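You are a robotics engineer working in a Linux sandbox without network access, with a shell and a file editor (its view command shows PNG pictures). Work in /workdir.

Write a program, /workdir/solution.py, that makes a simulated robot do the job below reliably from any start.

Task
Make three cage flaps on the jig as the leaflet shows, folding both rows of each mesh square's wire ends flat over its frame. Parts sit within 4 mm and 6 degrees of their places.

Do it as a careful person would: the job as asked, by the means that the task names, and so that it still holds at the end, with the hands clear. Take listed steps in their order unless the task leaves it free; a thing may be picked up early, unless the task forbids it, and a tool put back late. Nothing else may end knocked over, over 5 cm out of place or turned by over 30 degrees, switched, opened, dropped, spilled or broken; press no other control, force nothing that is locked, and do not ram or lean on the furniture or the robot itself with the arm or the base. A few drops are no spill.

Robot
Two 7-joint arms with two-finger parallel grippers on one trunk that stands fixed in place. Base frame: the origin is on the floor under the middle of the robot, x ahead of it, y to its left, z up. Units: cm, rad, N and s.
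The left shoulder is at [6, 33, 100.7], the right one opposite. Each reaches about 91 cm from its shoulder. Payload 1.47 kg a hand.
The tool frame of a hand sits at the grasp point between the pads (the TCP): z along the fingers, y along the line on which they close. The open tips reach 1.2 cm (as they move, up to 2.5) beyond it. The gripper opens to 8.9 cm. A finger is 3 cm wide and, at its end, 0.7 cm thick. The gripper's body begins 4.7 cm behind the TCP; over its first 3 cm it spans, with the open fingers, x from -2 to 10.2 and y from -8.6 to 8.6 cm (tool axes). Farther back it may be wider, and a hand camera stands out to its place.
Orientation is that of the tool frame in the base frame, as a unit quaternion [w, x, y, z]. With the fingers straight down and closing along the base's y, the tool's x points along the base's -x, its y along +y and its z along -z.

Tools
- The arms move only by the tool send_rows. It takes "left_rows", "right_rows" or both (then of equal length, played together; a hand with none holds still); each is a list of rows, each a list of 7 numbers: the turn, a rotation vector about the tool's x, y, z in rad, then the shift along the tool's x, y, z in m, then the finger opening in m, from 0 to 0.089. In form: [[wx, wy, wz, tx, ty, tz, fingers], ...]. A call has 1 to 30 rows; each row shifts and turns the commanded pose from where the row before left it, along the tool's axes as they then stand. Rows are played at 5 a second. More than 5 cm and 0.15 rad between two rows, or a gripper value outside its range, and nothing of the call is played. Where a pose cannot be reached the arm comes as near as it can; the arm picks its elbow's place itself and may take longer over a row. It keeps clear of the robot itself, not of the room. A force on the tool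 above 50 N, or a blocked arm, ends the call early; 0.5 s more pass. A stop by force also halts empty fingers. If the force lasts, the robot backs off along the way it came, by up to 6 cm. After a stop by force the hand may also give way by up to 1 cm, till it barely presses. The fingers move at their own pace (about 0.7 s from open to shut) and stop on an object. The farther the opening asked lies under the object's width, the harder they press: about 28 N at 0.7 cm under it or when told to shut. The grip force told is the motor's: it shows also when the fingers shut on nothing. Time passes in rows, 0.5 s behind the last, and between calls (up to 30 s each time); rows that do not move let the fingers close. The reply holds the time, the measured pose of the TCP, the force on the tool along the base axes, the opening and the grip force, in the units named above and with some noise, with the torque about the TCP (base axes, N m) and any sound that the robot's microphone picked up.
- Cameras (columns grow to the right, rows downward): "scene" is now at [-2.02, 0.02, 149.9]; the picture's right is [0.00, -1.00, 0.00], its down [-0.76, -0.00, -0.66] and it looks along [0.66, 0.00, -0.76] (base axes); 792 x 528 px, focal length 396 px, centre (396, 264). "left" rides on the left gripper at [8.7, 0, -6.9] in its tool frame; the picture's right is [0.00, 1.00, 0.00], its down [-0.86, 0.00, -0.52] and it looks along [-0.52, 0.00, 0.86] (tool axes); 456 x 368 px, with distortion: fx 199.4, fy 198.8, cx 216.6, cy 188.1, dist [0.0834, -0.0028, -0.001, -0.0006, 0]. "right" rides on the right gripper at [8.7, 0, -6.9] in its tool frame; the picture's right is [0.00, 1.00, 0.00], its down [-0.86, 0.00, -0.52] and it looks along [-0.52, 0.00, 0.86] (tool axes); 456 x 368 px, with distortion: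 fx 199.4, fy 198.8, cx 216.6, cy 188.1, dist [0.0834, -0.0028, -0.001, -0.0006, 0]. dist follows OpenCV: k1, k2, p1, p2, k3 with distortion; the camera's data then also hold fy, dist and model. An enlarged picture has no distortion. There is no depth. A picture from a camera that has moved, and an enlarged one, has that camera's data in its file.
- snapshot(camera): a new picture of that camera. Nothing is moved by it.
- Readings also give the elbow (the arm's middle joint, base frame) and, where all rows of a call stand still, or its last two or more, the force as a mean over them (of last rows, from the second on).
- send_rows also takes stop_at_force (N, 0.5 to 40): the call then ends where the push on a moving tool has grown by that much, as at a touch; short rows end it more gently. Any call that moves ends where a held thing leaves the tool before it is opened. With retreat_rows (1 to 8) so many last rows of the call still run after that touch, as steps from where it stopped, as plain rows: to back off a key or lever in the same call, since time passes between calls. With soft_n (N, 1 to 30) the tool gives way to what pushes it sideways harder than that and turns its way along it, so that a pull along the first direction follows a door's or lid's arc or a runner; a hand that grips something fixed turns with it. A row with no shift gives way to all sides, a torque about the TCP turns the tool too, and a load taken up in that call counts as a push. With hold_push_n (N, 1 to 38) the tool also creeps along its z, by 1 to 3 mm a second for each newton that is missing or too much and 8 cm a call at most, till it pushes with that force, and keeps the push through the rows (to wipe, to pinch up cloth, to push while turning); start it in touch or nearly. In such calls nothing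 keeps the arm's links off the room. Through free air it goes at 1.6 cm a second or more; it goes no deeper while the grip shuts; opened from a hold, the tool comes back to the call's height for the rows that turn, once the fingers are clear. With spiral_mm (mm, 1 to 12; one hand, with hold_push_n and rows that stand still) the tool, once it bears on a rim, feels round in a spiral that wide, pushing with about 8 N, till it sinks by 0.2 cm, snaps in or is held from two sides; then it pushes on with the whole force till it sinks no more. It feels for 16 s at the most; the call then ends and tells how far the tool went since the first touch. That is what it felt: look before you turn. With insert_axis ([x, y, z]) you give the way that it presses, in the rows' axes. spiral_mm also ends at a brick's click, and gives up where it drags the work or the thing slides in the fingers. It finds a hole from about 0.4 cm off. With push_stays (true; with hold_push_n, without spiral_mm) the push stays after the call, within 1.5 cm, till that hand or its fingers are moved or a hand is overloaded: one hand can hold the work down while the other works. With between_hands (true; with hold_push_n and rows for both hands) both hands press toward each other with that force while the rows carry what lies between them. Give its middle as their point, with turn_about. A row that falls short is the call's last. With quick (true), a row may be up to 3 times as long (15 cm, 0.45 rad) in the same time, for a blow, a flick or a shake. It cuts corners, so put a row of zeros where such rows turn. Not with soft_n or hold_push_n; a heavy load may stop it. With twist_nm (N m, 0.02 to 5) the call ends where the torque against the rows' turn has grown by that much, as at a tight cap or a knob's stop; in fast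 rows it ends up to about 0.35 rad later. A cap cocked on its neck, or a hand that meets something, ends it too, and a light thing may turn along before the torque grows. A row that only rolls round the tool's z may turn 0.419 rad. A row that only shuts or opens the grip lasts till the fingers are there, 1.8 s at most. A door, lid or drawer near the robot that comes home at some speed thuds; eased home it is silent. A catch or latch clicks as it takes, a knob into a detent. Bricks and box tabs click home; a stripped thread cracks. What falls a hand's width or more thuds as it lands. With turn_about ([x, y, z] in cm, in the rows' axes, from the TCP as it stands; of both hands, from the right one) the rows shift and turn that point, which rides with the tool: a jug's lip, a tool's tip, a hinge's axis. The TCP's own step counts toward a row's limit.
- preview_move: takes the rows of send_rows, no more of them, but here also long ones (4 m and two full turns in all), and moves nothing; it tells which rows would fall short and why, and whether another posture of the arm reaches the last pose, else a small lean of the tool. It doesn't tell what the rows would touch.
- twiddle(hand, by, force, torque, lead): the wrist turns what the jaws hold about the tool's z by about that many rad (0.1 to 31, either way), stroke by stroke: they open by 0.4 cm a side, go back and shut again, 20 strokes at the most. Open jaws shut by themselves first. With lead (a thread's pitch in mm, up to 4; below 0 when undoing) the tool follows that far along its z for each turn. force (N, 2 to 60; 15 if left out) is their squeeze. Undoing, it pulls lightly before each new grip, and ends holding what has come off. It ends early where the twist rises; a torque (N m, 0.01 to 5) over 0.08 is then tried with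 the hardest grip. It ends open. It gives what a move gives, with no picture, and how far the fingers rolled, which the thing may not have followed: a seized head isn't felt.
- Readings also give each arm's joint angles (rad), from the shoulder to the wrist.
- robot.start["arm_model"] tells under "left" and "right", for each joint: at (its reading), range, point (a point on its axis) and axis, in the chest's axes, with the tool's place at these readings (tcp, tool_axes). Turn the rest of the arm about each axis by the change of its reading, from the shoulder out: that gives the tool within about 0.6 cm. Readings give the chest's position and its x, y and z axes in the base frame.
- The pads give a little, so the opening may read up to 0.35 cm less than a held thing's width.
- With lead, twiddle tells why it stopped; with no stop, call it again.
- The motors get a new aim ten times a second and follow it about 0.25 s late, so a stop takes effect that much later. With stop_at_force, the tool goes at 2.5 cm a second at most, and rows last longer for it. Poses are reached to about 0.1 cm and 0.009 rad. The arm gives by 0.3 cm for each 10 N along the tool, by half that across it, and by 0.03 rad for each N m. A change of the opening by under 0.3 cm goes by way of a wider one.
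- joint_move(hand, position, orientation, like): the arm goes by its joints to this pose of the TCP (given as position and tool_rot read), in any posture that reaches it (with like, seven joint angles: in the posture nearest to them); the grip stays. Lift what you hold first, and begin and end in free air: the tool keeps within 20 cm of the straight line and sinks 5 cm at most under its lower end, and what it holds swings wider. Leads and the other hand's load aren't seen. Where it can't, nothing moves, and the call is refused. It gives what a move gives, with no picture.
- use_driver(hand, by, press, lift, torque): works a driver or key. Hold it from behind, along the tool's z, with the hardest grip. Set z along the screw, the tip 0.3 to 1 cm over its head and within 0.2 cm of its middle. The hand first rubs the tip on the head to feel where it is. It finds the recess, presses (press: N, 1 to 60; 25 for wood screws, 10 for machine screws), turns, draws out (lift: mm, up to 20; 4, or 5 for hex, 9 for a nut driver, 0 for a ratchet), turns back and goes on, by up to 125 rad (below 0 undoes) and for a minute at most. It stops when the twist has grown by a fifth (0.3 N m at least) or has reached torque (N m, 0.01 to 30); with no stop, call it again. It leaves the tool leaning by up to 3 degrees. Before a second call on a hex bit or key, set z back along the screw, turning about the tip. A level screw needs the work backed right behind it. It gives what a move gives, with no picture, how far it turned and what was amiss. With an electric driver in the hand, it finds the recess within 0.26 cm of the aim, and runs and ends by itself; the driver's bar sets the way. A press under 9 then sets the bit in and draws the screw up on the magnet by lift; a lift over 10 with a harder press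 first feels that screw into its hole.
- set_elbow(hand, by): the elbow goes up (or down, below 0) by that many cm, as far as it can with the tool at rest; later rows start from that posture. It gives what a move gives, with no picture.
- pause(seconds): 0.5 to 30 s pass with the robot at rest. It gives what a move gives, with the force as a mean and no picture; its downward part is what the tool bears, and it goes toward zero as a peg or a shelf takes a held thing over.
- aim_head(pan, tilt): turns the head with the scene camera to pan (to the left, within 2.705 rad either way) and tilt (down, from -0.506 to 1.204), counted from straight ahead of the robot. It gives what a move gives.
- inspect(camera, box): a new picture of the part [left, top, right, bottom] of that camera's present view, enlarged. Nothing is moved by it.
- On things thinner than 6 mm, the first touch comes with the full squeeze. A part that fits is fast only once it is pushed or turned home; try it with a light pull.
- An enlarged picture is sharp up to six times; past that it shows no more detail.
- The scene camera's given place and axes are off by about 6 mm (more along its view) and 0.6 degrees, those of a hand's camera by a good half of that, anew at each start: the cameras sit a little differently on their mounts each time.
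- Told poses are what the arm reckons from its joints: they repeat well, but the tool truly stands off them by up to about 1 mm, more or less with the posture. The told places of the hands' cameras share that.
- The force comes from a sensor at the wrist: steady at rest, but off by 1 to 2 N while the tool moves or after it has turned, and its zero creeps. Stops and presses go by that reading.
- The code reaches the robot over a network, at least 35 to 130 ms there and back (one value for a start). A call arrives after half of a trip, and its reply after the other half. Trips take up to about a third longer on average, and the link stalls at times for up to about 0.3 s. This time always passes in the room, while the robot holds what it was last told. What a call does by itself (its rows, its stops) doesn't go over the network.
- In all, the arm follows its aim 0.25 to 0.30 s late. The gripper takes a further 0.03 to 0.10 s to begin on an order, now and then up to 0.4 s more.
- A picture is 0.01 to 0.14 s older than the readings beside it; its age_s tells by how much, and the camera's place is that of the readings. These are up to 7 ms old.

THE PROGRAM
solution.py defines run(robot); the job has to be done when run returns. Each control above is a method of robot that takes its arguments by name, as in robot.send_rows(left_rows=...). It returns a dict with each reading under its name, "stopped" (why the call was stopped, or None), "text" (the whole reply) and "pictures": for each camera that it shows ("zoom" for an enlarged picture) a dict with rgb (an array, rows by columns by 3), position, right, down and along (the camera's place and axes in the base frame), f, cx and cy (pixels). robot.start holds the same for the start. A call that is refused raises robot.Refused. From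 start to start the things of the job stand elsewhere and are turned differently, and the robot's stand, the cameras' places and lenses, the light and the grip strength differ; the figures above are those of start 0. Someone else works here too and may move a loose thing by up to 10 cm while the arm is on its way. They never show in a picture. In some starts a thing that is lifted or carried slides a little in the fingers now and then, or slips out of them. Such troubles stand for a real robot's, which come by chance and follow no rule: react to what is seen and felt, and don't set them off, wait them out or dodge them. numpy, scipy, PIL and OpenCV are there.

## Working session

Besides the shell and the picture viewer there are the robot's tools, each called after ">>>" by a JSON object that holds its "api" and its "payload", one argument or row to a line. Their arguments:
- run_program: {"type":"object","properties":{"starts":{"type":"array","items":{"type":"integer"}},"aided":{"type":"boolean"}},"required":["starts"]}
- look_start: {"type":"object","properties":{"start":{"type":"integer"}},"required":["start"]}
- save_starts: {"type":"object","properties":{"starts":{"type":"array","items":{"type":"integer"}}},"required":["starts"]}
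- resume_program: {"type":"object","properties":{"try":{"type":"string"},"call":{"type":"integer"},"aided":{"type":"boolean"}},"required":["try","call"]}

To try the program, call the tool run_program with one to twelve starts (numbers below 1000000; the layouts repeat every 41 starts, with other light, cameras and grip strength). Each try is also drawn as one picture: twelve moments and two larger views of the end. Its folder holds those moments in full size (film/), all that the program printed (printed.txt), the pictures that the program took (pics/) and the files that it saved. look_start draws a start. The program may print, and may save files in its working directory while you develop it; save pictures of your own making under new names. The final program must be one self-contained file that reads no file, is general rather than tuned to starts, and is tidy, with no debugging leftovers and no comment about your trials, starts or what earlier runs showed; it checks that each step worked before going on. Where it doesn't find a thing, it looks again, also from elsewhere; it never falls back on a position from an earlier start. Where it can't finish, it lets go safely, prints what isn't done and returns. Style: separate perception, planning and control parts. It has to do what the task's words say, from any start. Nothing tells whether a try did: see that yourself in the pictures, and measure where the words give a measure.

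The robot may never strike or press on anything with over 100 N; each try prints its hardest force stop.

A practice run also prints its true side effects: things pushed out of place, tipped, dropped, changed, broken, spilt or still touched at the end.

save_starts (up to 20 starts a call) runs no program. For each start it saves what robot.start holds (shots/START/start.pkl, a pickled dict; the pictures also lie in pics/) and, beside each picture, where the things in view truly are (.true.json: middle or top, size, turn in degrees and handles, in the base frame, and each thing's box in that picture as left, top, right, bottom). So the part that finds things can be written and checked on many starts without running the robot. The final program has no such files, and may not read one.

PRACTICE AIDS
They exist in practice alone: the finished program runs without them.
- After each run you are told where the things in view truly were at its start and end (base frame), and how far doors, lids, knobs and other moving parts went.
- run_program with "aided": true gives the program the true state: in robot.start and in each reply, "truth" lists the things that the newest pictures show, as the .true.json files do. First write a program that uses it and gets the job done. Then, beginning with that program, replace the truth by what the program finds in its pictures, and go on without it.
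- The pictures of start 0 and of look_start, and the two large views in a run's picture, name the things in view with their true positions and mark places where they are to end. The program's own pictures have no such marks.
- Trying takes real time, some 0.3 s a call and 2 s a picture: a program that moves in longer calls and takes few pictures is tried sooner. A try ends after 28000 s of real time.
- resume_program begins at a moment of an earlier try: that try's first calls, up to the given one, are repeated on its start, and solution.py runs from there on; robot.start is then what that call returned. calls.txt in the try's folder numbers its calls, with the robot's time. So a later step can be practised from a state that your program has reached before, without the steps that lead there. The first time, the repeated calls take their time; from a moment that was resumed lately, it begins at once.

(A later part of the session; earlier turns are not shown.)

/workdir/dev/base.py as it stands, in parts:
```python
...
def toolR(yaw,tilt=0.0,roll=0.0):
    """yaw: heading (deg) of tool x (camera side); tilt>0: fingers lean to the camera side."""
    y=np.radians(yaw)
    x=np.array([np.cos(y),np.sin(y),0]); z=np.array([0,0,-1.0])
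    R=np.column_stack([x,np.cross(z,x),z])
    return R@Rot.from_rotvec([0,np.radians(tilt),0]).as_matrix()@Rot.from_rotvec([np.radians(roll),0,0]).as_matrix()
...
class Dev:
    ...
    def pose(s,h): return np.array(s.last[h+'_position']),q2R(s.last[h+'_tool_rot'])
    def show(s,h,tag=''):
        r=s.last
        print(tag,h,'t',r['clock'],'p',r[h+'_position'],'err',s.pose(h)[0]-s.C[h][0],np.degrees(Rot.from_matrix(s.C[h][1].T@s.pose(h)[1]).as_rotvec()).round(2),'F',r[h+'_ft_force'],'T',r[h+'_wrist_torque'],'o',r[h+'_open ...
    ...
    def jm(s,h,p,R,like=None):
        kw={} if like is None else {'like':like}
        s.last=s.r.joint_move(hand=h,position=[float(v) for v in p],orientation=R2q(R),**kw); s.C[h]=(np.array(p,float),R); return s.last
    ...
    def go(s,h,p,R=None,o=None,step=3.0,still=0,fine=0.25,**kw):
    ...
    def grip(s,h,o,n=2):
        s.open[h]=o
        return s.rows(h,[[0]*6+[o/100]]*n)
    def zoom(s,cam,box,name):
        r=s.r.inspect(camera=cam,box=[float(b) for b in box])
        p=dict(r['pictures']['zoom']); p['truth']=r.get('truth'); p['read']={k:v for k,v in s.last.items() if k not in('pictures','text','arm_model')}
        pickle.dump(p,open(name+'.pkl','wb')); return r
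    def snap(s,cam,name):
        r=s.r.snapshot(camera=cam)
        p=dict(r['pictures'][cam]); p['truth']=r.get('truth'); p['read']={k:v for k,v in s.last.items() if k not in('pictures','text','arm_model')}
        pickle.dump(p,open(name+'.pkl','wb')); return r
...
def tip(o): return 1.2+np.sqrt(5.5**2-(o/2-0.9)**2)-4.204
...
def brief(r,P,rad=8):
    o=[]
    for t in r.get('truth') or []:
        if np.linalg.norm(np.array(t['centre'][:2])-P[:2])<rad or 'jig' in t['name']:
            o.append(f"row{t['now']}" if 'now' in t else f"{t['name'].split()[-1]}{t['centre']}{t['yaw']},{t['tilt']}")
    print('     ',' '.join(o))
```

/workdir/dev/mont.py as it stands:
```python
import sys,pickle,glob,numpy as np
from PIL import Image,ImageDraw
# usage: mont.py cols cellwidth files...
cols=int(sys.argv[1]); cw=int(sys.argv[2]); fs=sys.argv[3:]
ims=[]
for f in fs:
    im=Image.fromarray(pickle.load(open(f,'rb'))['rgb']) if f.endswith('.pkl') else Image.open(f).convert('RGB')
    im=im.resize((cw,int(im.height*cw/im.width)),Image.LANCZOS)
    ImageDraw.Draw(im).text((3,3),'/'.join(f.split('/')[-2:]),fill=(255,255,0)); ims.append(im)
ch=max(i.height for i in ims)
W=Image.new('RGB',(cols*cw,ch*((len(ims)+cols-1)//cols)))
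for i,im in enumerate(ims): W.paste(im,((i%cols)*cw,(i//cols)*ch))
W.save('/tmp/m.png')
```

```bash
cd /workdir; head -20 runs/009_start4/printed.txt
```

```text
beside left t 72.1 p [64.98, 12.41, 80.97] err [-0.02   0.01  -0.025] [0.11 0.11 0.  ] F [0.1, 0.2, -0.1] T [-0.04, 0.02, 0.0] o 7.81 g 0.1 stop 
pinch left t 74.6 p [65.0, 12.13, 81.26] err [0. 0. 0.] [0. 0. 0.] F [-0.5, -1.3, 0.3] T [-0.02, -0.01, 0.01] o 5.39 g 0.0 stop stopped in row 5 (left hand): the held thing left the tool; 
stopped in row 5 (left hand): the held thing left the tool; the commanded pose is now the measured one
      square[65.1, 12.6, 78.4]-90.0,0 frame[72.2, 12.9, 78.5]-91.0,0 row47.6 row56.4 jig[68.5, 0.8, 77.1]-90.0,0
up left t 75.8 p [65.03, 12.43, 83.28] err [0.03 0.03 0.08] [-0.23  0.11  0.23] F [0.1, 0.1, 0.0] T [-0.02, 0.02, 0.0] o 5.39 g 0.1 stop 
None
over left t 79.4 p [65.03, 15.22, 82.27] err [0.03  0.02  0.048] [ 0.    0.   -0.23] F [-0.1, -0.1, -0.2] T [0.01, -0.02, 0.0] o 0.0 g 20.8 stop 
touch left t 81.7 p [65.1, 15.23, 81.59] err [0.1  0.03 0.  ] [ 0.    0.   -0.23] F [0.0, 0.3, 0.5] T [0.0, 0.01, 0.0] o 0.0 g 20.2 stop stopped in row 9 (left hand): the force on the tool changed 
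tip height 0.9681360134997874
press0.5 left t 82.9 p [65.14, 15.2, 81.53] err [0.14  0.05  0.408] [ 0.    0.23 -0.23] F [-0.8, 0.9, 5.6] T [0.03, 0.05, -0.02] o 0.0 g 20.2 stop 
tip height 0.9081360134997851      square[65.1, 12.5, 78.4]-90.0,0 frame[72.2, 12.8, 78.5]-90.0,0 row56.4 row47.6 jig[68.5, 0.8, 77.1]-90.0,0
press0.2 left t 84.1 p [65.19, 15.22, 81.52] err [0.19  0.1   0.698] [ 0.11  0.23 -0.23] F [-2.2, 2.1, 10.0] T [0.04, 0.15, -0.02] o 0.0 g 21.1 stop 
tip height 0.89813601349978      square[65.1, 12.5, 78.4]-91.0,0 frame[72.2, 12.8, 78.5]-90.0,0 row57.1 row47.6 jig[68.5, 0.8, 77.1]-90.0,0
press-0.1 left t 85.4 p [65.2, 15.09, 81.19] err [0.2   0.    0.668] [ 0.    0.34 -0.11] F [-0.7, 1.0, 9.0] T [0.01, 0.1, -0.03] o 0.0 g 20.6 stop 
tip height 0.5681360134997817      square[65.1, 12.4, 78.4]-91.0,0 frame[72.2, 12.7, 78.5]-91.0,0 row83.2 row47.6 jig[68.5, 0.8, 77.1]-90.0,0
press-0.4 left t 86.6 p [65.22, 15.06, 81.05] err [0.22  0.    0.828] [ 0.    0.34 -0.11] F [-1.3, 1.5, 10.3] T [0.03, 0.1, -0.02] o 0.0 g 20.8 stop 
tip height 0.42813601349978114      square[65.1, 12.4, 78.4]-91.0,0 frame[72.2, 12.7, 78.5]-91.0,1 row92.4 row47.6 jig[68.5, 0.8, 77.1]-90.0,0
press-0.7 left t 87.9 p [65.19, 15.04, 80.94] err [0.19  0.01  1.018] [ 0.11  0.34 -0.23] F [-3.7, 2.5, 14.3] T [0.09, 0.14, -0.01] o 0.0 g 20.4 stop 
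tip height 0.3181360134997817      square[65.1, 12.4, 78.4]-91.0,0 frame[72.2, 12.7, 78.5]-91.0,0 row102.3 row47.6 jig[68.5, 0.7, 77.1]-90.0,0
press-1.0 left t 89.2 p [65.2, 15.03, 80.93] err [0.2   0.03  1.308] [ 0.11  0.46 -0.23] F [-6.3, 3.3, 18.7] T [0.11, 0.18, 0.02] o 0.0 g 20.5 stop 
```

>>> {"api": "save_starts", "payload": {
  "starts": [12,13,14,15,16,17,18,19,20,21,22,23,24,25,26,27]
}}

```text
shots/12: start.pkl, pics/000_scene.true.json, pics/000_right.true.json, pics/000_left.true.json
shots/13: start.pkl, pics/000_scene.true.json, pics/000_right.true.json, pics/000_left.true.json
shots/14: start.pkl, pics/000_scene.true.json, pics/000_right.true.json, pics/000_left.true.json
shots/15: start.pkl, pics/000_scene.true.json, pics/000_right.true.json, pics/000_left.true.json
shots/16: start.pkl, pics/000_scene.true.json, pics/000_right.true.json, pics/000_left.true.json
shots/17: start.pkl, pics/000_scene.true.json, pics/000_right.true.json, pics/000_left.true.json
shots/18: start.pkl, pics/000_scene.true.json, pics/000_right.true.json, pics/000_left.true.json
shots/19: start.pkl, pics/000_scene.true.json, pics/000_right.true.json, pics/000_left.true.json
shots/20: start.pkl, pics/000_scene.true.json, pics/000_right.true.json, pics/000_left.true.json
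shots/21: start.pkl, pics/000_scene.true.json, pics/000_right.true.json, pics/000_left.true.json
shots/22: start.pkl, pics/000_scene.true.json, pics/000_right.true.json, pics/000_left.true.json
shots/23: start.pkl, pics/000_scene.true.json, pics/000_right.true.json, pics/000_left.true.json
shots/24: start.pkl, pics/000_scene.true.json, pics/000_right.true.json, pics/000_left.true.json
shots/25: start.pkl, pics/000_scene.true.json, pics/000_right.true.json, pics/000_left.true.json
shots/26: start.pkl, pics/000_scene.true.json, pics/000_right.true.json, pics/000_left.true.json
shots/27: start.pkl, pics/000_scene.true.json, pics/000_right.true.json, pics/000_left.true.json
```

```bash
cd /workdir; python3 - <<'E'
import json,pickle,numpy as np
L={}
for i in range(28):
    s=pickle.load(open(f'shots/{i}/start.pkl','rb'))
    T=json.load(open(f'shots/{i}/pics/000_scene.true.json'))['things']
    F=[t for t in T if 'frame' in t['name']]; M=[t for t in T if 'mesh' in t['name']]
    a=np.radians(F[0]['yaw']+90); R=np.array([[np.cos(a),-np.sin(a)],[np.sin(a),np.cos(a)]])
    J=np.array(F[0]['centre'][:2])-R@[10.6,36.6]
    loc=lambda t:(*[float(v) for v in (R.T@(np.array(t['centre'][:2])-J)).round(1)],int(t['yaw']-F[0]['yaw']))
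    L[i]=dict(J=J,a=a,F=F,M=M)
    print(i,J.round(1),int(np.degrees(a)),M[0]['centre'][2],[loc(t) for t in M],[loc(t) for t in F[1:]] if i%9==0 else '',np.round(s['left_position']),np.round(s['right_position']),s['head pan, tilt'])
pickle.dump(L,open('dev/layouts.pkl','wb'))
E
python3 dev/mont.py 2 792 shots/{7,11}/pics/000_scene.png
```

```text
0 [68.5  5.7] 0 75.4 [(-10.5, 34.0, 138), (1.5, 26.3, 0), (-7.9, -26.8, 185)] [(10.6, -26.4, 0), (10.6, -38.1, 0)] [ 29.  66. 108.] [ 39.  -4. 109.] [0.002, 0.857]
1 [68.5 -9.3] 0 75.4 [(-12.0, 34.8, 59), (1.5, 26.3, 0), (-12.5, -31.3, -42)]  [ 43.  16. 107.] [ 43. -18. 103.] [-0.112, 0.649]
2 [68.5  0.7] 0 75.4 [(-14.1, 34.8, 256), (1.5, 26.3, 0), (-12.6, -39.4, 170)]  [ 39.  26. 108.] [ 45. -12. 100.] [-0.007, 0.857]
3 [68.5  0.7] 0 75.4 [(-14.0, 30.8, 79), (11.6, 26.4, -9), (-5.0, -33.2, 74)]  [ 39.  25. 109.] [ 37. -13. 109.] [0.002, 0.831]
4 [68.5  0.7] 0 75.4 [(-9.9, 30.2, 26), (6.0, 25.5, 190), (-14.2, -37.2, 95)]  [ 33.  63. 101.] [ 43. -16. 105.] [0.026, 0.864]
5 [68.5  0.7] 0 75.4 [(-9.5, 29.6, 108), (1.5, 26.3, 0), (-11.9, -38.4, -74)]  [ 35.  18. 110.] [ 38. -10. 106.] [0.03, 0.852]
6 [68.5 -4.3] 0 75.4 [(-12.6, 32.5, -82), (-0.8, 27.7, 86), (-8.9, -38.0, 128)]  [35. 61. 99.] [ 38. -11. 108.] [-0.112, 0.86]
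7 [ 55.9 -40.9] -45 75.4 [(-10.7, 28.9, 47), (1.5, 26.4, 0), (-6.3, -40.7, 273)]  [ 45.  43. 106.] [ 19. -71. 110.] [-0.585, 0.822]
8 [68.5 -4.3] 0 75.4 [(-10.7, 33.0, -26), (9.4, 25.5, -86), (-9.3, -36.6, 45)]  [ 43.  18. 105.] [ 44. -14. 103.] [0.005, 0.834]
9 [68.5 -9.3] 0 75.4 [(-12.8, 36.0, 246), (3.8, 27.1, 128), (-5.3, -35.7, 155)] [(10.6, -26.4, 0), (10.6, -38.1, 0)] [ 45.  67. 101.] [ 27. -54. 105.] [-0.07, 0.771]
10 [68.5  0.7] 0 75.4 [(-10.5, 28.6, -22), (1.5, 26.3, 0), (-12.2, -27.7, 52)]  [ 42.  20. 110.] [ 44. -15. 106.] [0.056, 0.871]
11 [ 55.9 -40.9] -45 75.4 [(-12.2, 35.0, 116), (1.5, 26.4, 0), (-13.2, -29.4, 181)]  [ 46.  -2. 106.] [ 32. -48. 101.] [-0.576, 0.885]
12 [68.5  5.7] 0 75.4 [(-9.2, 34.3, -83), (1.5, 26.3, 0), (-6.0, -31.1, -34)]  [ 39.  25. 110.] [ 46.  -8. 104.] [-0.023, 0.848]
13 [68.5  0.7] 0 75.4 [(-9.5, 26.3, 0), (-6.2, 35.6, 269), (-7.0, -34.1, 103)]  [ 39.  25. 105.] [ 44. -13. 104.] [0.023, 0.841]
14 [68.5  0.7] 0 75.4 [(-12.3, 32.2, -43), (1.5, 26.3, 0), (-8.0, -36.9, -81)]  [ 40.  23. 109.] [ 43. -18. 106.] [-0.017, 0.86]
15 [68.5  0.7] 0 75.4 [(12.1, 27.3, 98), (-7.1, 37.3, 178), (-14.2, -27.3, 109)]  [ 48.  31. 104.] [ 38. -11. 110.] [0.07, 0.689]
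16 [68.5 -9.3] 0 75.4 [(-5.7, 37.1, 261), (9.8, 28.5, 85), (-12.7, -36.9, 168)]  [ 45.  67. 104.] [ 43. -17. 105.] [-0.166, 0.841]
17 [68.5 -9.3] 0 75.4 [(-10.0, 33.6, 171), (6.0, 26.4, 160), (-7.6, -34.8, -31)]  [ 45.  66. 106.] [ 42. -18. 101.] [-0.075, 0.831]
18 [68.5  5.7] 0 75.4 [(-13.7, 32.1, 181), (1.5, 26.3, 0), (-10.8, -31.2, -5)] [(10.6, -26.4, 0), (10.6, -38.1, 0)] [ 45.  28. 100.] [ 44. -13. 101.] [-0.028, 0.883]
19 [68.5  0.7] 0 75.4 [(-5.1, 39.6, -13), (1.5, 26.3, 0), (-5.4, -38.9, 256)]  [ 32.  63. 102.] [ 37. -14. 109.] [-0.103, 0.693]
20 [68.5 -4.3] 0 75.4 [(-13.2, 30.2, -44), (9.7, 26.3, -28), (-8.5, -36.4, -43)]  [ 47.  25. 100.] [ 42. -19. 104.] [-0.056, 0.853]
21 [68.5  0.7] 0 75.4 [(-12.5, 31.5, -5), (-2.0, 26.9, 194), (-11.8, -27.7, 42)]  [ 39.  24. 110.] [ 44. -16. 107.] [-0.031, 0.852]
22 [68.5 -9.3] 0 74.2 [(-1.7, 50.9, 157), (8.8, 25.9, 98), (-14.2, -37.5, -85)]  [ 43.  17. 100.] [ 38. -11. 109.] [-0.087, 0.846]
23 [68.5  0.7] 0 75.4 [(-13.9, 34.3, 70), (1.5, 26.3, 0), (-6.3, -26.9, 100)]  [ 40.  24. 110.] [ 50. -11. 101.] [-0.023, 0.853]
24 [68.5  0.7] 0 75.4 [(-13.5, 27.3, 67), (1.5, 26.3, 0), (-6.9, -31.0, -85)]  [ 39.  25. 109.] [ 48. -10. 102.] [0.021, 0.843]
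25 [68.5 -4.3] 0 75.4 [(-8.1, 34.2, 264), (4.8, 27.0, 131), (-5.6, -32.5, 184)]  [ 46.  24. 101.] [ 37. -13. 108.] [-0.148, 0.644]
26 [68.5  5.7] 0 75.4 [(-4.2, 38.1, 80), (10.3, 27.9, -87), (-13.5, -37.0, 76)]  [ 44.  33. 100.] [ 39.  -4. 106.] [0.093, 0.846]
27 [68.5 -4.3] 0 75.4 [(-9.5, 26.3, 0), (-7.1, 37.9, -45), (-10.7, -38.3, 173)] [(10.6, -26.4, 0), (10.6, -38.1, 0)] [ 40.  24. 104.] [ 44. -13. 101.] [-0.082, 0.853]
```

View /tmp/m.png

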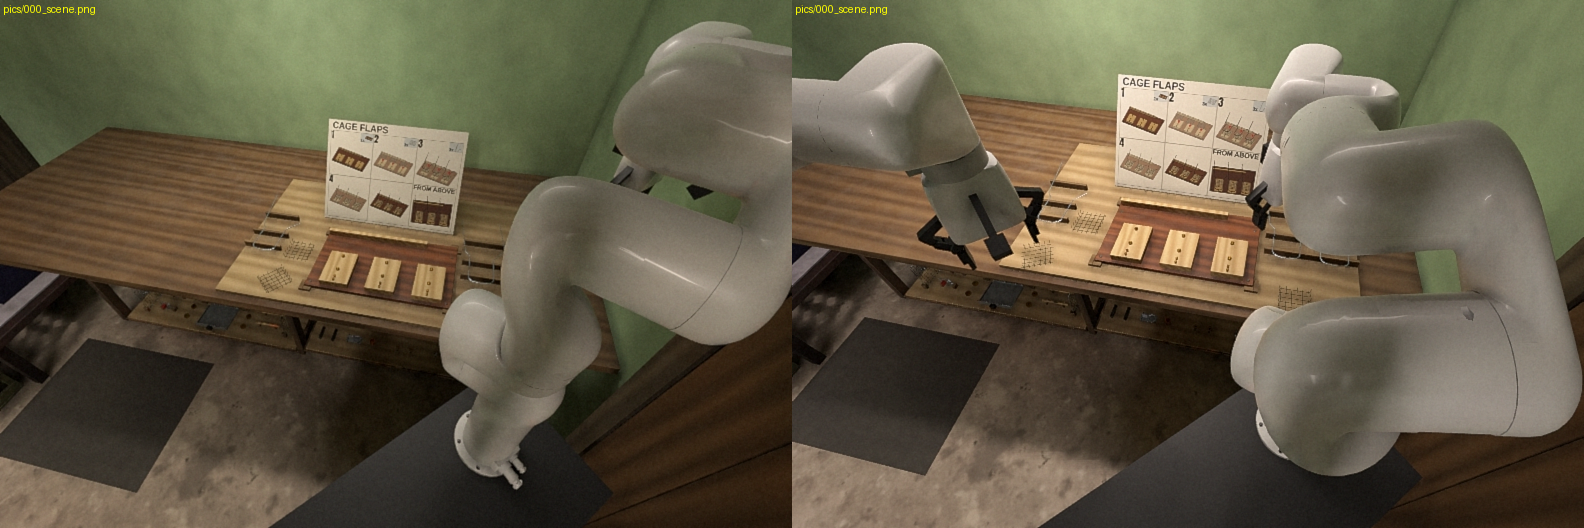

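```bash
cd /workdir; cat > dev/e8.py <<'E'
def stretch(p,R,h):
    dd=np.array(p)-24.7*R[:,2]-[6,33 if h=='left' else -33,100.7]; al=dd@R[:,2]
    return np.hypot(np.linalg.norm(dd-al*R[:,2])-7.6,al)
def run(robot):
    d=Dev(robot); h='left'
    R=toolR(0)
    for hh,sg in(('left',1),('right',-1)):
        d.jm(hh,[32,33*sg,108],R); print(d.last[hh+'_joint angles'],d.last[hh+'_elbow'])
    d.snap('scene','s0')
    d.go(h,[66,52,86],R,step=4)
    d.zoom(h,[80,200,180,300],'fl'); d.zoom(h,[260,200,360,300],'fr'); d.zoom(h,[90,190,350,310],'fb')
    d.go(h,[74,33,84],R)
    for x in (76,77,77.5,78,78.5):
        d.go(h,[x,33,84],R); d.show(h,f'reach {stretch([x,33,84],R,h):.2f}'); print(d.last[h+'_joint angles'], d.last['text'].split('\n')[-1])
    print(robot.preview_move(left_rows=[[0,0,0,0.03,0,0,0.089]]))
    print(robot.preview_move(left_rows=[[0,0,0,-0.03,0,0,0.089]]))
    d.jm(h,[70,30,86],R)
    R=toolR(26); M=np.array([58.6,30.9,75.2])+R[:,1]*3.61
    d.go(h,M+[0,0,7],R,o=1.2,still=2)
    d.go(h,M+[0,0,tip(0)+0.3],R,step=1); d.show(h,'down')
    d.snap(h,'g0')
    d.grip(h,0,2); d.show(h,'grip')
    d.go(h,M+[0,0,9],R,step=1); d.show(h,'lift')
    r=d.snap(h,'g1'); brief(r,M)
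    B=np.array([64.92,12.4-3.61,78.2]); R=toolR(0)
    d.go(h,B+[0,0,6],R); d.show(h,'over')
    r=d.snap(h,'g2'); brief(r,B)
    d.last=robot.pause(seconds=10)
    r=d.snap(h,'g3'); brief(r,B)
    d.go(h,B+[0,0,4],R,step=1)
    d.go(h,B+[0,0,2.4],R,step=0.15,stop_at_force=3); d.show(h,'down')
    r=d.snap(h,'g4'); brief(r,B)
    d.grip(h,0.8,2)
    d.go(h,B+[0,0,7],R,step=1)
    r=d.snap(h,'g5'); brief(r,B)
    F=np.array([66.2,36.98,77.3]); g=5.5
    d.go(h,F+[g,0,7],R,o=4.4); d.show(h,'overF')
    d.go(h,F+[g,0,tip(5.2)-0.4],R,step=1); d.show(h,'inF')
    d.grip(h,5.4,3); d.show(h,f'grip')
    d.go(h,F+[g,0,7],R,step=1); d.show(h,'lift')
    r=d.zoom(h,[130,170,310,300],'f2'); brief(r,F+[13,0,0],3)
    A=np.array([59.22,12.4,78.5])
    d.go(h,A+[g,0,6],R); d.show(h,'over')
    d.last=robot.pause(seconds=10)
    d.go(h,A+[g,0,3.3],R,step=1); d.show(h,'hover')
    r=d.zoom(h,[90,100,350,320],'f3'); brief(r,A+[8,0,0])
    d.go(h,A+[g,0,1.5],R,step=0.12,stop_at_force=3); d.show(h,'down')
    r=d.zoom(h,[90,100,350,320],'f4'); brief(r,A+[8,0,0])
    r=d.zoom('scene',[335,240,375,275],'s')
    d.grip(h,4.6,2); d.show(h,'let')
    d.go(h,A+[g,0,6],R,step=1); d.show(h,'up')
    r=d.zoom(h,[90,100,350,320],'f5'); brief(r,A+[8,0,0])
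E
cat dev/base.py dev/e8.py > solution.py
```

```text
(no output)
```

>>> {"api": "run_program", "payload": {
  "starts": [4],
  "aided": true
}}

```text
start 4: the program ran to its end; ended at 75 s after 47 calls; force stops 0; side effects: none; picture: runs/011_start4/film.png
truly, at the start (base frame, cm): pronged mesh square middle [58.6, 30.9, 75.4], turned -64.0 degrees; bent flap frame middle [79.1, 37.3, 77.3], turned -90.0 degrees; pronged mesh square middle [74.5, 26.2, 75.4], turned 100.0 degrees; bent flap frame middle [79.1, -25.7, 77.3], turned -90.0 degrees; pronged mesh square middle [54.3, -36.5, 75.4], turned 5.0 degrees; bent flap frame middle [79.1, -37.4, 77.3], turned -90.0 degrees; flap jig middle [68.5, 0.7, 77.1], turned -90.0 degrees
truly, at the end (base frame, cm): pronged mesh square middle [64.9, 12.6, 78.4], turned -90.0 degrees; bent flap frame middle [72.1, 13.0, 78.5], turned -90.0 degrees; pronged mesh square middle [74.5, 26.2, 75.4], turned 100.0 degrees; bent flap frame middle [79.1, -25.7, 77.3], turned -90.0 degrees; pronged mesh square middle [54.3, -36.5, 75.4], turned 5.0 degrees; bent flap frame middle [79.1, -37.4, 77.3], turned -90.0 degrees; row of wire ends middle [64.9, 9.0, 79.1], turned to -0.0 degrees (shut -30.0, open 105.0); row of wire ends middle [64.9, 16.2, 79.1], turned to -0.0 degrees (shut -30.0, open 105.0); flap jig middle [68.5, 0.8, 77.1], turned -90.0 degrees; row of wire ends middle [75.1, 22.7, 76.1], turned to 0.0 degrees (shut -30.0, open 105.0); cage flap job board middle [78.5, 0.0, 75.6], turned -90.0 degrees; leaflet middle [95.8, 4.0, 88.5], turned -90.0 degrees
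truly, parts that move: row of wire ends turns from -30 (shut) to 105 (open) degrees: -0 at the start, -0 to -0 on the way, -0 at the end; row of wire ends turns from -30 (shut) to 105 (open) degrees: 0 at the start, 0 to 0 on the way, 0 at the end; row of wire ends turns from -30 (shut) to 105 (open) degrees: -0 at the start, -0 to -0 on the way, -0 at the end; row of wire ends turns from -30 (shut) to 105 (open) degrees: -0 at the start, -0 to -0 on the way, -0 at the end; row of wire ends turns from -30 (shut) to 105 (open) degrees: 0 at the start, 0 to 0 on the way, 0 at the end; row of wire ends turns from -30 (shut) to 105 (open) degrees: -0 at the start, -0 to -0 on the way, -0 at the end; row of wire ends turns from -30 (shut) to 105 (open) degrees: 0 at the start, 0 to 0 on the way, 0 at the end; row of wire ends turns from -30 (shut) to 105 (open) degrees: -0 at the start, -0 to -0 on the way, -0 at the end
 square[58.7, 30.9, 81.7]-64.0,0 row0.0 row-0.0 jig[68.5, 0.7, 77.1]-90.0,0
over left t 28.1 p [64.91, 8.78, 84.14] err [-0.01 -0.01 -0.06] [ 0.11  0.23 -0.11] F [0.6, 1.2, 1.0] T [-0.19, 0.09, -0.04] o 0.09 g 23.6 stop 
      square[65.0, 12.3, 81.7]-90.0,0 row-0.0 row-0.0 jig[68.5, 0.7, 77.1]-90.0,0
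      square[65.0, 12.4, 81.7]-90.0,0 row-0.0 row-0.0 jig[68.5, 0.7, 77.1]-90.0,0
down left t 42.8 p [64.93, 8.81, 80.92] err [0.01 0.02 0.  ] [ 0.11  0.23 -0.11] F [0.1, 0.1, 0.6] T [-0.01, 0.05, 0.01] o 0.09 g 23.7 stop stopped in row 11 (left hand): the force on the tool changed
      square[65.0, 12.4, 78.5]-90.0,0 row-0.0 row-0.0 jig[68.5, 0.7, 77.1]-90.0,0
      square[65.0, 12.4, 78.4]-90.0,0 row-0.0 row-0.0 jig[68.5, 0.7, 77.1]-90.0,0
overF left t 48.8 p [71.69, 36.97, 84.35] err [-0.01 -0.01  0.05] [ 0.11  0.23 -0.23] F [0.1, 0.2, -0.1] T [-0.03, 0.02, 0.0] o 4.4 g 0.0 stop 
inF left t 50.6 p [71.67, 36.91, 79.15] err [-0.03  -0.07   0.023] [ 0.11  0.   -0.11] F [0.3, 0.0, 0.1] T [0.0, 0.04, 0.0] o 4.4 g 0.0 stop 
grip left t 52.0 p [71.67, 36.91, 79.16] err [-0.03  -0.07   0.033] [ 0.    0.   -0.11] F [0.2, 0.1, -0.2] T [-0.01, 0.03, 0.0] o 5.36 g 0.0 stop 
lift left t 53.8 p [71.66, 36.9, 84.36] err [-0.04 -0.08  0.06] [ 0.    0.11 -0.11] F [0.2, 0.1, -0.1] T [-0.02, 0.04, 0.0] o 5.36 g 0.1 stop 
      frame[79.0, 37.2, 82.5]-90.0,0 jig[68.5, 0.7, 77.1]-90.0,0
over left t 56.5 p [64.65, 12.35, 84.48] err [-0.07 -0.05 -0.02] [ 0.11  0.11 -0.11] F [0.0, 0.1, -0.3] T [-0.01, 0.0, 0.0] o 5.36 g 0.2 stop 
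hover left t 68.5 p [64.65, 12.41, 81.75] err [-0.07  0.01 -0.05] [ 0.11  0.   -0.11] F [0.1, 0.0, -0.1] T [0.0, 0.02, 0.0] o 5.36 g 0.0 stop 
      square[65.0, 12.4, 78.4]-90.0,0 frame[72.0, 12.7, 79.9]-90.0,0 row-0.0 row-0.0 jig[68.5, 0.7, 77.1]-90.0,0
down left t 70.8 p [64.71, 12.41, 81.0] err [-0.01  0.01  0.  ] [ 0.11  0.   -0.11] F [-0.2, 0.1, 0.5] T [-0.02, 0.01, 0.0] o 5.36 g 0.1 stop stopped in row 8 (left hand): the force on the tool changed 
      square[64.9, 12.4, 78.4]-90.0,0 frame[72.1, 12.7, 79.2]-90.0,0 row-0.0 row-0.0 jig[68.5, 0.7, 77.1]-90.0,0
let left t 72.7 p [64.68, 12.35, 81.13] err [-0.04 -0.05  0.13] [-0.23  0.11  0.  ] F [0.2, -1.4, 2.6] T [-0.11, 0.0, 0.0] o 4.5 g 1.1 stop 
up left t 74.9 p [64.68, 12.38, 84.5] err [-0.04 -0.02  0.  ] [-0.11  0.11  0.  ] F [-0.2, 0.0, 0.1] T [0.0, -0.03, 0.0] o 4.56 g 0.0 stop 
      square[64.9, 12.6, 78.4]-90.0,0 frame[72.1, 13.0, 78.5]-90.0,0 row-0.0 row-0.0 jig[68.5, 0.8, 77.1]-90.0,0
```

```bash
cd /workdir; head -16 runs/010_start4/printed.txt | cut -c1-600; python3 dev/mont.py 3 600 runs/010_start4/{s0,fl,fr,g2,f2,s}.pkl
```

```text
head: cannot open 'runs/010_start4/printed.txt' for reading: No such file or directory
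Traceback (most recent call last):
  File "/workdir/dev/mont.py", line 7, in <module>
    im=Image.fromarray(pickle.load(open(f,'rb'))['rgb']) if f.endswith('.pkl') else Image.open(f).convert('RGB')
                                   ~~~~^^^^^^^^
FileNotFoundError: [Errno 2] No such file or directory: 'runs/010_start4/s0.pkl'
```

View /tmp/m.png

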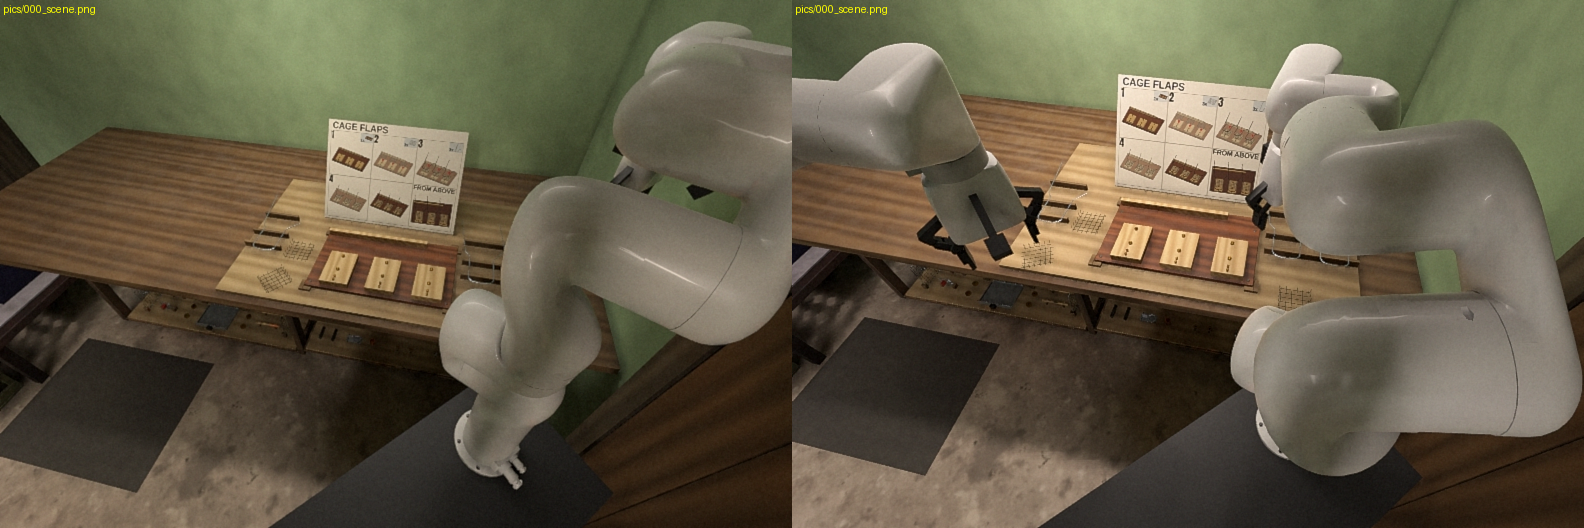

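```bash
cd /workdir; head -16 runs/011_start4/printed.txt | cut -c1-600; python3 dev/mont.py 3 600 runs/011_start4/{s0,fl,fr,g2,f2,s}.pkl
```

```text
[1.051, -1.002, -0.571, 2.302, -0.482, 1.74, 0.627] [-2.6, 53.81, 120.21]
[-0.567, -0.813, 0.347, 2.33, 0.25, 1.595, -0.312] [-8.19, -21.91, 124.4]
reach 62.91 left t 12.9 p [76.03, 32.93, 84.03] err [ 0.03 -0.07  0.03] [0.11 0.   0.  ] F [0.9, 1.4, 0.9] T [-0.22, 0.13, -0.04] o 8.87 g 0.1 stop 
[2.742, -1.229, -2.066, 0.836, -0.986, 1.463, 0.316] head pan, tilt: [0.026, 0.864]
reach 63.90 left t 13.9 p [77.02, 32.96, 84.01] err [ 0.02 -0.04  0.01] [ 0.    0.   -0.11] F [0.8, 1.2, 0.9] T [-0.18, 0.12, -0.05] o 8.87 g 0.0 stop 
[2.819, -1.272, -2.082, 0.689, -0.99, 1.499, 0.269] head pan, tilt: [0.026, 0.864]
reach 64.40 left t 14.9 p [77.55, 32.99, 84.09] err [ 0.05 -0.01  0.09] [ 0.    0.   -0.11] F [0.7, 1.1, 0.9] T [-0.17, 0.11, -0.04] o 8.87 g 0.0 stop 
[2.88, -1.304, -2.096, 0.572, -0.99, 1.531, 0.229] head pan, tilt: [0.026, 0.864]
reach 64.89 left t 15.7 p [77.88, 33.02, 84.03] err [-0.12  0.02  0.03] [ 0.    0.   -0.11] F [0.6, 1.3, 1.1] T [-0.18, 0.09, -0.04] o 8.87 g 0.1 stop 
[2.981, -1.358, -2.128, 0.379, -0.977, 1.576, 0.161] head pan, tilt: [0.026, 0.864]
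reach 65.39 left t 16.5 p [77.89, 33.02, 84.02] err [-0.61  0.02  0.02] [ 0.    0.   -0.11] F [0.7, 1.3, 0.9] T [-0.19, 0.11, -0.04] o 8.87 g 0.0 stop 
[2.983, -1.358, -2.131, 0.377, -0.974, 1.576, 0.159] head pan, tilt: [0.026, 0.864]
{'stopped': None, 'text': 'left hand would fall short: row 1 (row 1: joint 1 at its end (1 is at the shoulder); short by 2.9 cm and 0.0 rad; no clear posture reaches the last pose from here; it does with the tool turned by [0.367, -0.367, 0.0] rad about the base axes)', 'left hand would fall short': 'row 1 (row 1: joint 1 at its end (1 is at the shoulder); short by 2.9 cm and 0.0 rad; no clear posture reaches the last pose from here; it does with the tool turned by [0.367, -0.367, 0.0] rad about the base axes)', 'truth': [{'name': 'pronged mesh square', 'centre': [58.6, 30.9, 75.4], 'size': [7
{'stopped': None, 'text': 'every row is in reach', 'every row is in reach': '', 'truth': [{'name': 'pronged mesh square', 'centre': [58.6, 30.9, 75.4], 'size': [7.3, 8.0, 0.5], 'yaw': -64.0, 'tilt': 0, 'foot_top_z': [75.2, 75.7]}, {'name': 'bent flap frame', 'centre': [79.1, 37.3, 77.3], 'size': [13.2, 26.0, 0.3], 'yaw': -90.0, 'tilt': 0, 'foot_top_z': [77.2, 77.4]}, {'name': 'pronged mesh square', 'centre': [74.5, 26.2, 75.4], 'size': [7.3, 8.0, 0.5], 'yaw': 100.0, 'tilt': 0, 'foot_top_z': [75.2, 75.7]}, {'name': 'bent flap frame', 'centre': [79.1, -25.7, 77.3], 'size': [13.2, 26.0, 0.3], 'ya
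down left t 22.4 p [60.21, 27.63, 77.9] err [ 0.027 -0.025 -0.022] [ 0.05 -0.22  0.12] F [0.9, 1.1, 1.1] T [-0.16, 0.12, -0.04] o 1.27 g 0.0 stop 
grip left t 23.7 p [60.2, 27.63, 77.9] err [ 0.017 -0.025 -0.022] [ 0.05 -0.22  0.12] F [0.7, 1.2, 1.0] T [-0.18, 0.1, -0.04] o 0.09 g 23.5 stop 
```

View /tmp/m.png

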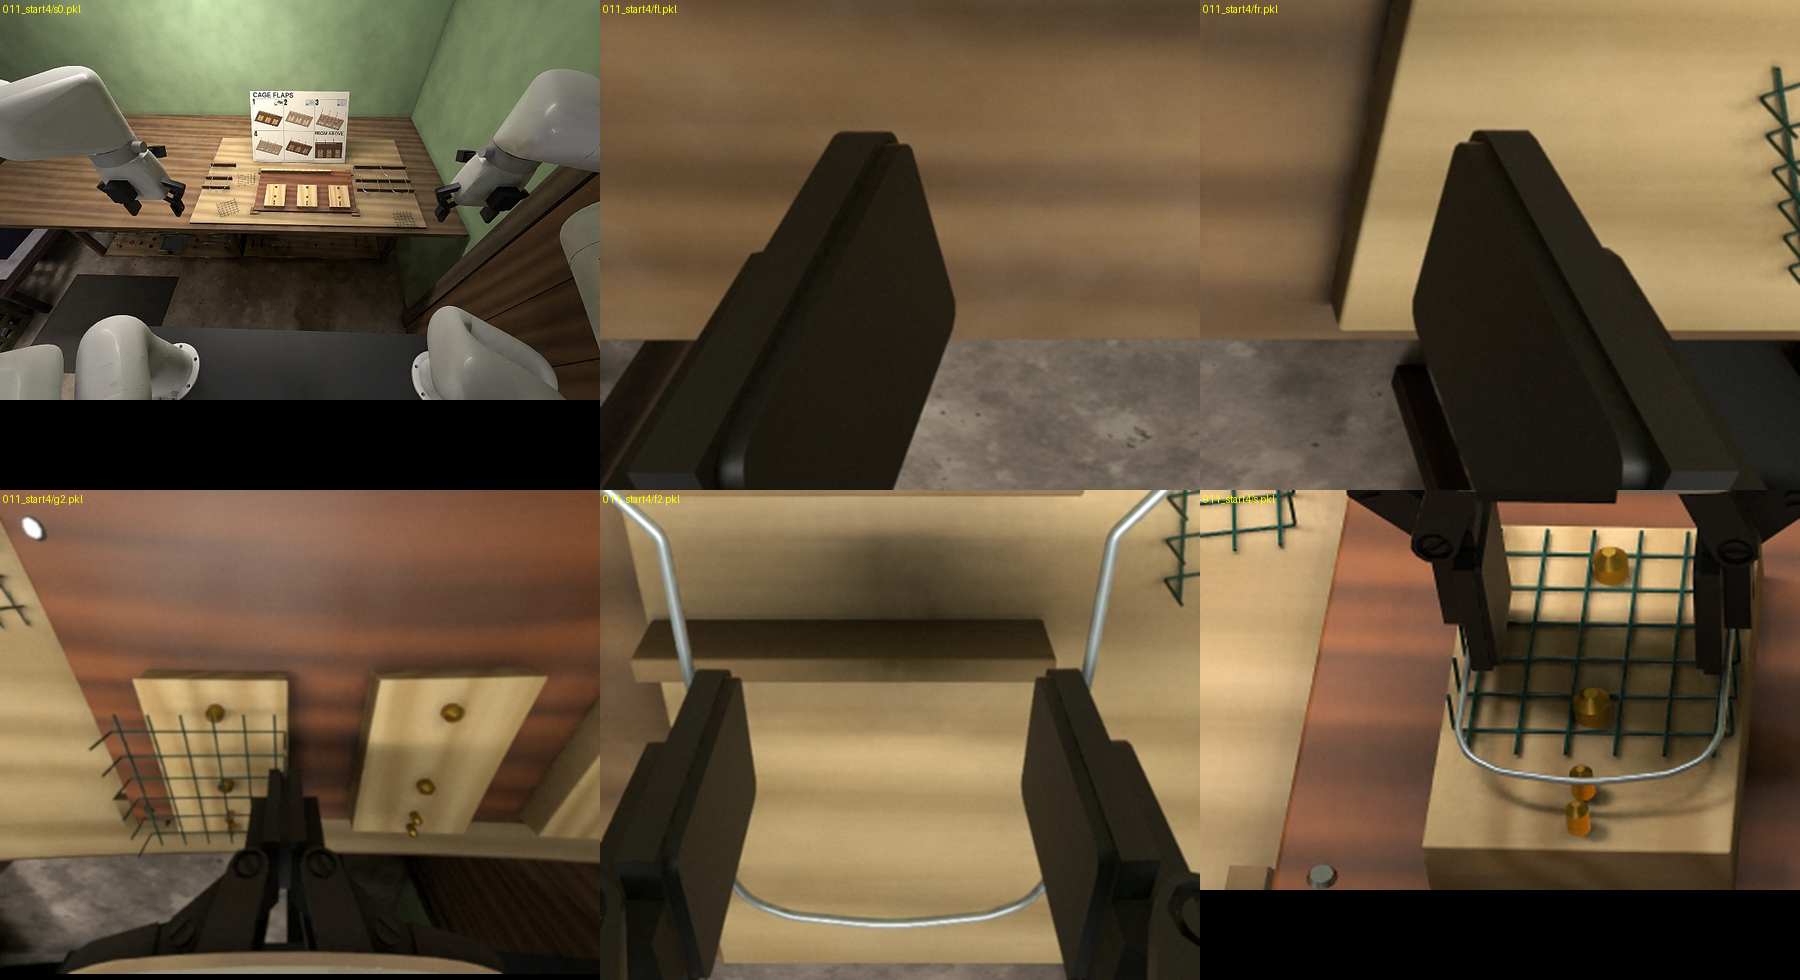

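```bash
cd /workdir; sed -n 26,47p runs/011_start4/calls.txt | tr '\n' ';'; cat > dev/e9.py <<'E'
def run(robot):
    d=Dev(robot); h='left'
    R=toolR(0); B=np.array([64.92,12.4,78.2])
    d.jm(h,B+[0,0,7],R,like=[0.3,0.6,0,1.3,0,1.2,0.3]); print(d.last['left_joint angles'])
    for o in (3.0,4.0,4.6,5.0,5.36,5.7,6.1):
        d.go(h,B+[0,0,1.7+tip(o)],R,o=o,still=3)
        d.go(h,B+[0,0,-0.1+tip(o)],R,step=0.12,stop_at_force=2)
        d.show(h,f'o {o} tip height {d.pose(h)[0][2]-tip(o)-78.2:.2f}')
        d.go(h,B+[0,0,1.7+tip(o)],R)
    r=d.snap(h,'g5'); brief(r,B)
E
cat dev/base.py dev/e9.py > solution.py
```

```text
26 38.8 s snapshot;27 40.0 s send_rows;28 42.8 s send_rows;29 42.8 s snapshot;30 44.0 s send_rows;31 45.8 s send_rows;32 45.9 s snapshot;33 48.8 s send_rows;34 50.6 s send_rows;35 52.0 s send_rows;36 53.8 s send_rows;37 53.9 s inspect;38 56.5 s send_rows;39 67.0 s pause;40 68.5 s send_rows;41 68.5 s inspect;42 70.8 s send_rows;43 70.8 s inspect;44 70.9 s inspect;45 72.7 s send_rows;46 74.9 s send_rows;47 74.9 s inspect;
```

>>> {"api": "resume_program", "payload": {
  "try": "011_start4",
  "call": 32,
  "aided": true
}}

```text
start 4: the program ran to its end; ended at 89 s after 23 calls; force stops 0; side effects: fl mesh0 row a is still touched; fl mesh0 row b is still touched; picture: runs/012_start4/film.png
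truly, at the start (base frame, cm): pronged mesh square middle [58.6, 30.9, 75.4], turned -64.0 degrees; bent flap frame middle [79.1, 37.3, 77.3], turned -90.0 degrees; pronged mesh square middle [74.5, 26.2, 75.4], turned 100.0 degrees; bent flap frame middle [79.1, -25.7, 77.3], turned -90.0 degrees; pronged mesh square middle [54.3, -36.5, 75.4], turned 5.0 degrees; bent flap frame middle [79.1, -37.4, 77.3], turned -90.0 degrees; flap jig middle [68.5, 0.7, 77.1], turned -90.0 degrees
truly, at the end (base frame, cm): pronged mesh square middle [65.0, 12.4, 79.5], turned -90.0 degrees; bent flap frame middle [79.1, 37.3, 77.3], turned -90.0 degrees; pronged mesh square middle [74.5, 26.2, 75.4], turned 100.0 degrees; bent flap frame middle [79.1, -25.7, 77.3], turned -90.0 degrees; pronged mesh square middle [54.3, -36.5, 75.4], turned 5.0 degrees; bent flap frame middle [79.1, -37.4, 77.3], turned -90.0 degrees; row of wire ends middle [65.0, 8.8, 80.1], turned to -0.0 degrees (shut -30.0, open 105.0); row of wire ends middle [65.0, 16.0, 80.2], turned to -0.0 degrees (shut -30.0, open 105.0); flap jig middle [68.5, 0.7, 77.1], turned -90.0 degrees; row of wire ends middle [75.1, 22.7, 76.1], turned to 0.0 degrees (shut -30.0, open 105.0); cage flap job board middle [78.5, 0.0, 75.6], turned -90.0 degrees; leaflet middle [95.8, 4.0, 88.5], turned -90.0 degrees
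truly, parts that move: row of wire ends turns from -30 (shut) to 105 (open) degrees: -0 at the start, -0 to -0 on the way, -0 at the end; row of wire ends turns from -30 (shut) to 105 (open) degrees: -0 at the start, -0 to -0 on the way, -0 at the end; row of wire ends turns from -30 (shut) to 105 (open) degrees: 0 at the start, 0 to 0 on the way, 0 at the end; row of wire ends turns from -30 (shut) to 105 (open) degrees: -0 at the start, -0 to -0 on the way, -0 at the end; row of wire ends turns from -30 (shut) to 105 (open) degrees: -0 at the start, -0 to -0 on the way, -0 at the end; row of wire ends turns from -30 (shut) to 105 (open) degrees: -0 at the start, -0 to -0 on the way, -0 at the end; row of wire ends turns from -30 (shut) to 105 (open) degrees: -0 at the start, -0 to -0 on the way, -0 at the end; row of wire ends turns from -30 (shut) to 105 (open) degrees: -0 at the start, -0 to -0 on the way, -0 at the end
[0.457, 0.641, -0.159, 1.484, 0.108, 1.028, 0.274]
o 3.0 tip height 0.24 left t 55.4 p [64.96, 12.32, 80.9] err [ 0.04 -0.08  0.  ] [ 0.11 -0.11  0.  ] F [-0.2, 0.0, 0.8] T [0.0, 0.01, 0.01] o 3.01 g 0.0 stop stopped in row 15 (left hand): the force on the tool changed
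o 4.0 tip height 0.19 left t 61.4 p [64.96, 12.41, 80.77] err [0.04 0.01 0.  ] [ 0.11 -0.11  0.  ] F [-0.1, 0.0, 0.4] T [0.0, 0.0, 0.0] o 4.0 g 0.1 stop stopped in row 14 (left hand): the force on the tool changed
o 4.6 tip height 0.62 left t 67.1 p [64.95, 12.38, 81.13] err [ 0.03 -0.02  0.  ] [ 0.11 -0.11  0.  ] F [0.0, 0.2, 0.5] T [-0.04, 0.02, 0.0] o 4.59 g 0.1 stop stopped in row 13 (left hand): the force on the tool changed
o 5.0 tip height 0.61 left t 72.5 p [64.97, 12.38, 81.07] err [ 0.05 -0.02  0.  ] [ 0.11 -0.11  0.  ] F [0.1, 0.3, 0.7] T [-0.05, 0.01, 0.0] o 4.99 g 0.2 stop stopped in row 12 (left hand): the force on the tool changed
o 5.36 tip height 0.60 left t 77.7 p [64.96, 12.37, 81.0] err [ 0.04 -0.03  0.  ] [ 0.11 -0.11  0.  ] F [0.0, 0.1, 0.7] T [-0.01, 0.01, 0.01] o 5.39 g 0.0 stop stopped in row 11 (left hand): the force on the tool changed
o 5.7 tip height 0.74 left t 82.7 p [64.9, 12.39, 81.08] err [-0.02 -0.01  0.  ] [ 0.11 -0.11  0.  ] F [0.0, 0.2, 0.5] T [-0.01, -0.02, -0.01] o 5.64 g 0.1 stop stopped in row 10 (left hand): the force on the tool changed
o 6.1 tip height 0.74 left t 88.0 p [64.95, 12.35, 81.0] err [ 0.03 -0.05  0.  ] [ 0.11 -0.11  0.  ] F [0.1, 0.0, 0.6] T [-0.02, 0.01, 0.0] o 6.11 g 0.1 stop stopped in row 11 (left hand): the force on the tool changed
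      square[65.0, 12.4, 79.5]-90.0,0 row-0.0 row-0.0 jig[68.5, 0.7, 77.1]-90.0,0
```

```bash
cd /workdir; cat > dev/e10.py <<'E'
def run(robot):
    d=Dev(robot); h='left'
    R=toolR(0); B=np.array([64.92,12.4,78.2])
    d.jm(h,B+[0,0,7],R,like=[0.3,0.6,0,1.3,0,1.2,0.3])
    F=np.array([66.2,36.98,77.3]); g=5.5
    d.go(h,F+[g,0,7],R,o=8.2); d.show(h,'overF')
    d.go(h,F+[g,0,tip(6.9)-0.35],R,step=1); d.show(h,'inF')
    d.grip(h,6.4,3); d.show(h,f'grip')
    d.go(h,F+[g,0,7],R,step=1); d.show(h,'lift')
    r=d.zoom(h,[130,170,310,300],'f2'); brief(r,F+[13,0,0],3)
    A=np.array([59.25,12.4,78.2])
    d.go(h,A+[g,0,6],R); d.show(h,'over')
    d.go(h,A+[g,0.15,1.45+tip(6.9)],R,step=0.5); d.show(h,'hover')
    r=d.zoom(h,[90,100,350,320],'f3'); brief(r,A+[8,0,0])
    d.grip(h,7.6,2); d.show(h,'let'); print(d.last['text'][-200:])
    r=d.zoom(h,[90,100,350,320],'f4'); brief(r,A+[8,0,0])
    d.go(h,A+[g,0,6],R,step=1); d.show(h,'up')
    g=0.65
    d.go(h,A+[g,0,4],R,step=1); d.show(h,'up')
    d.go(h,A+[g,0,tip(6.9)+0.08],R,step=0.3,stop_at_force=3); d.show(h,'at bend')
    d.grip(h,6.2,3); d.show(h,f'grip')
    d.go(h,A+[g,0,6],R,step=1); d.show(h,'lift')
    r=d.snap(h,'f5'); brief(r,A+[8,0,0])
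    d.go(h,A+[g,-15,6],R); d.go(h,A+[g,0,6],R)
    r=d.snap(h,'f6'); brief(r,A+[8,0,0])
    d.go(h,A+[g,0.2,3.6],R,step=1)
    d.go(h,A+[g,0.2,tip(6.9)+0.08],R,step=0.15,stop_at_force=3); d.show(h,'down')
    r=d.snap(h,'f7'); brief(r,A+[8,0,0])
    d.grip(h,7.6,2); d.show(h,'let')
    r=d.snap(h,'f8'); brief(r,A+[8,0,0])
E
cat dev/base.py dev/e10.py > solution.py
```

```text
(no output)
```

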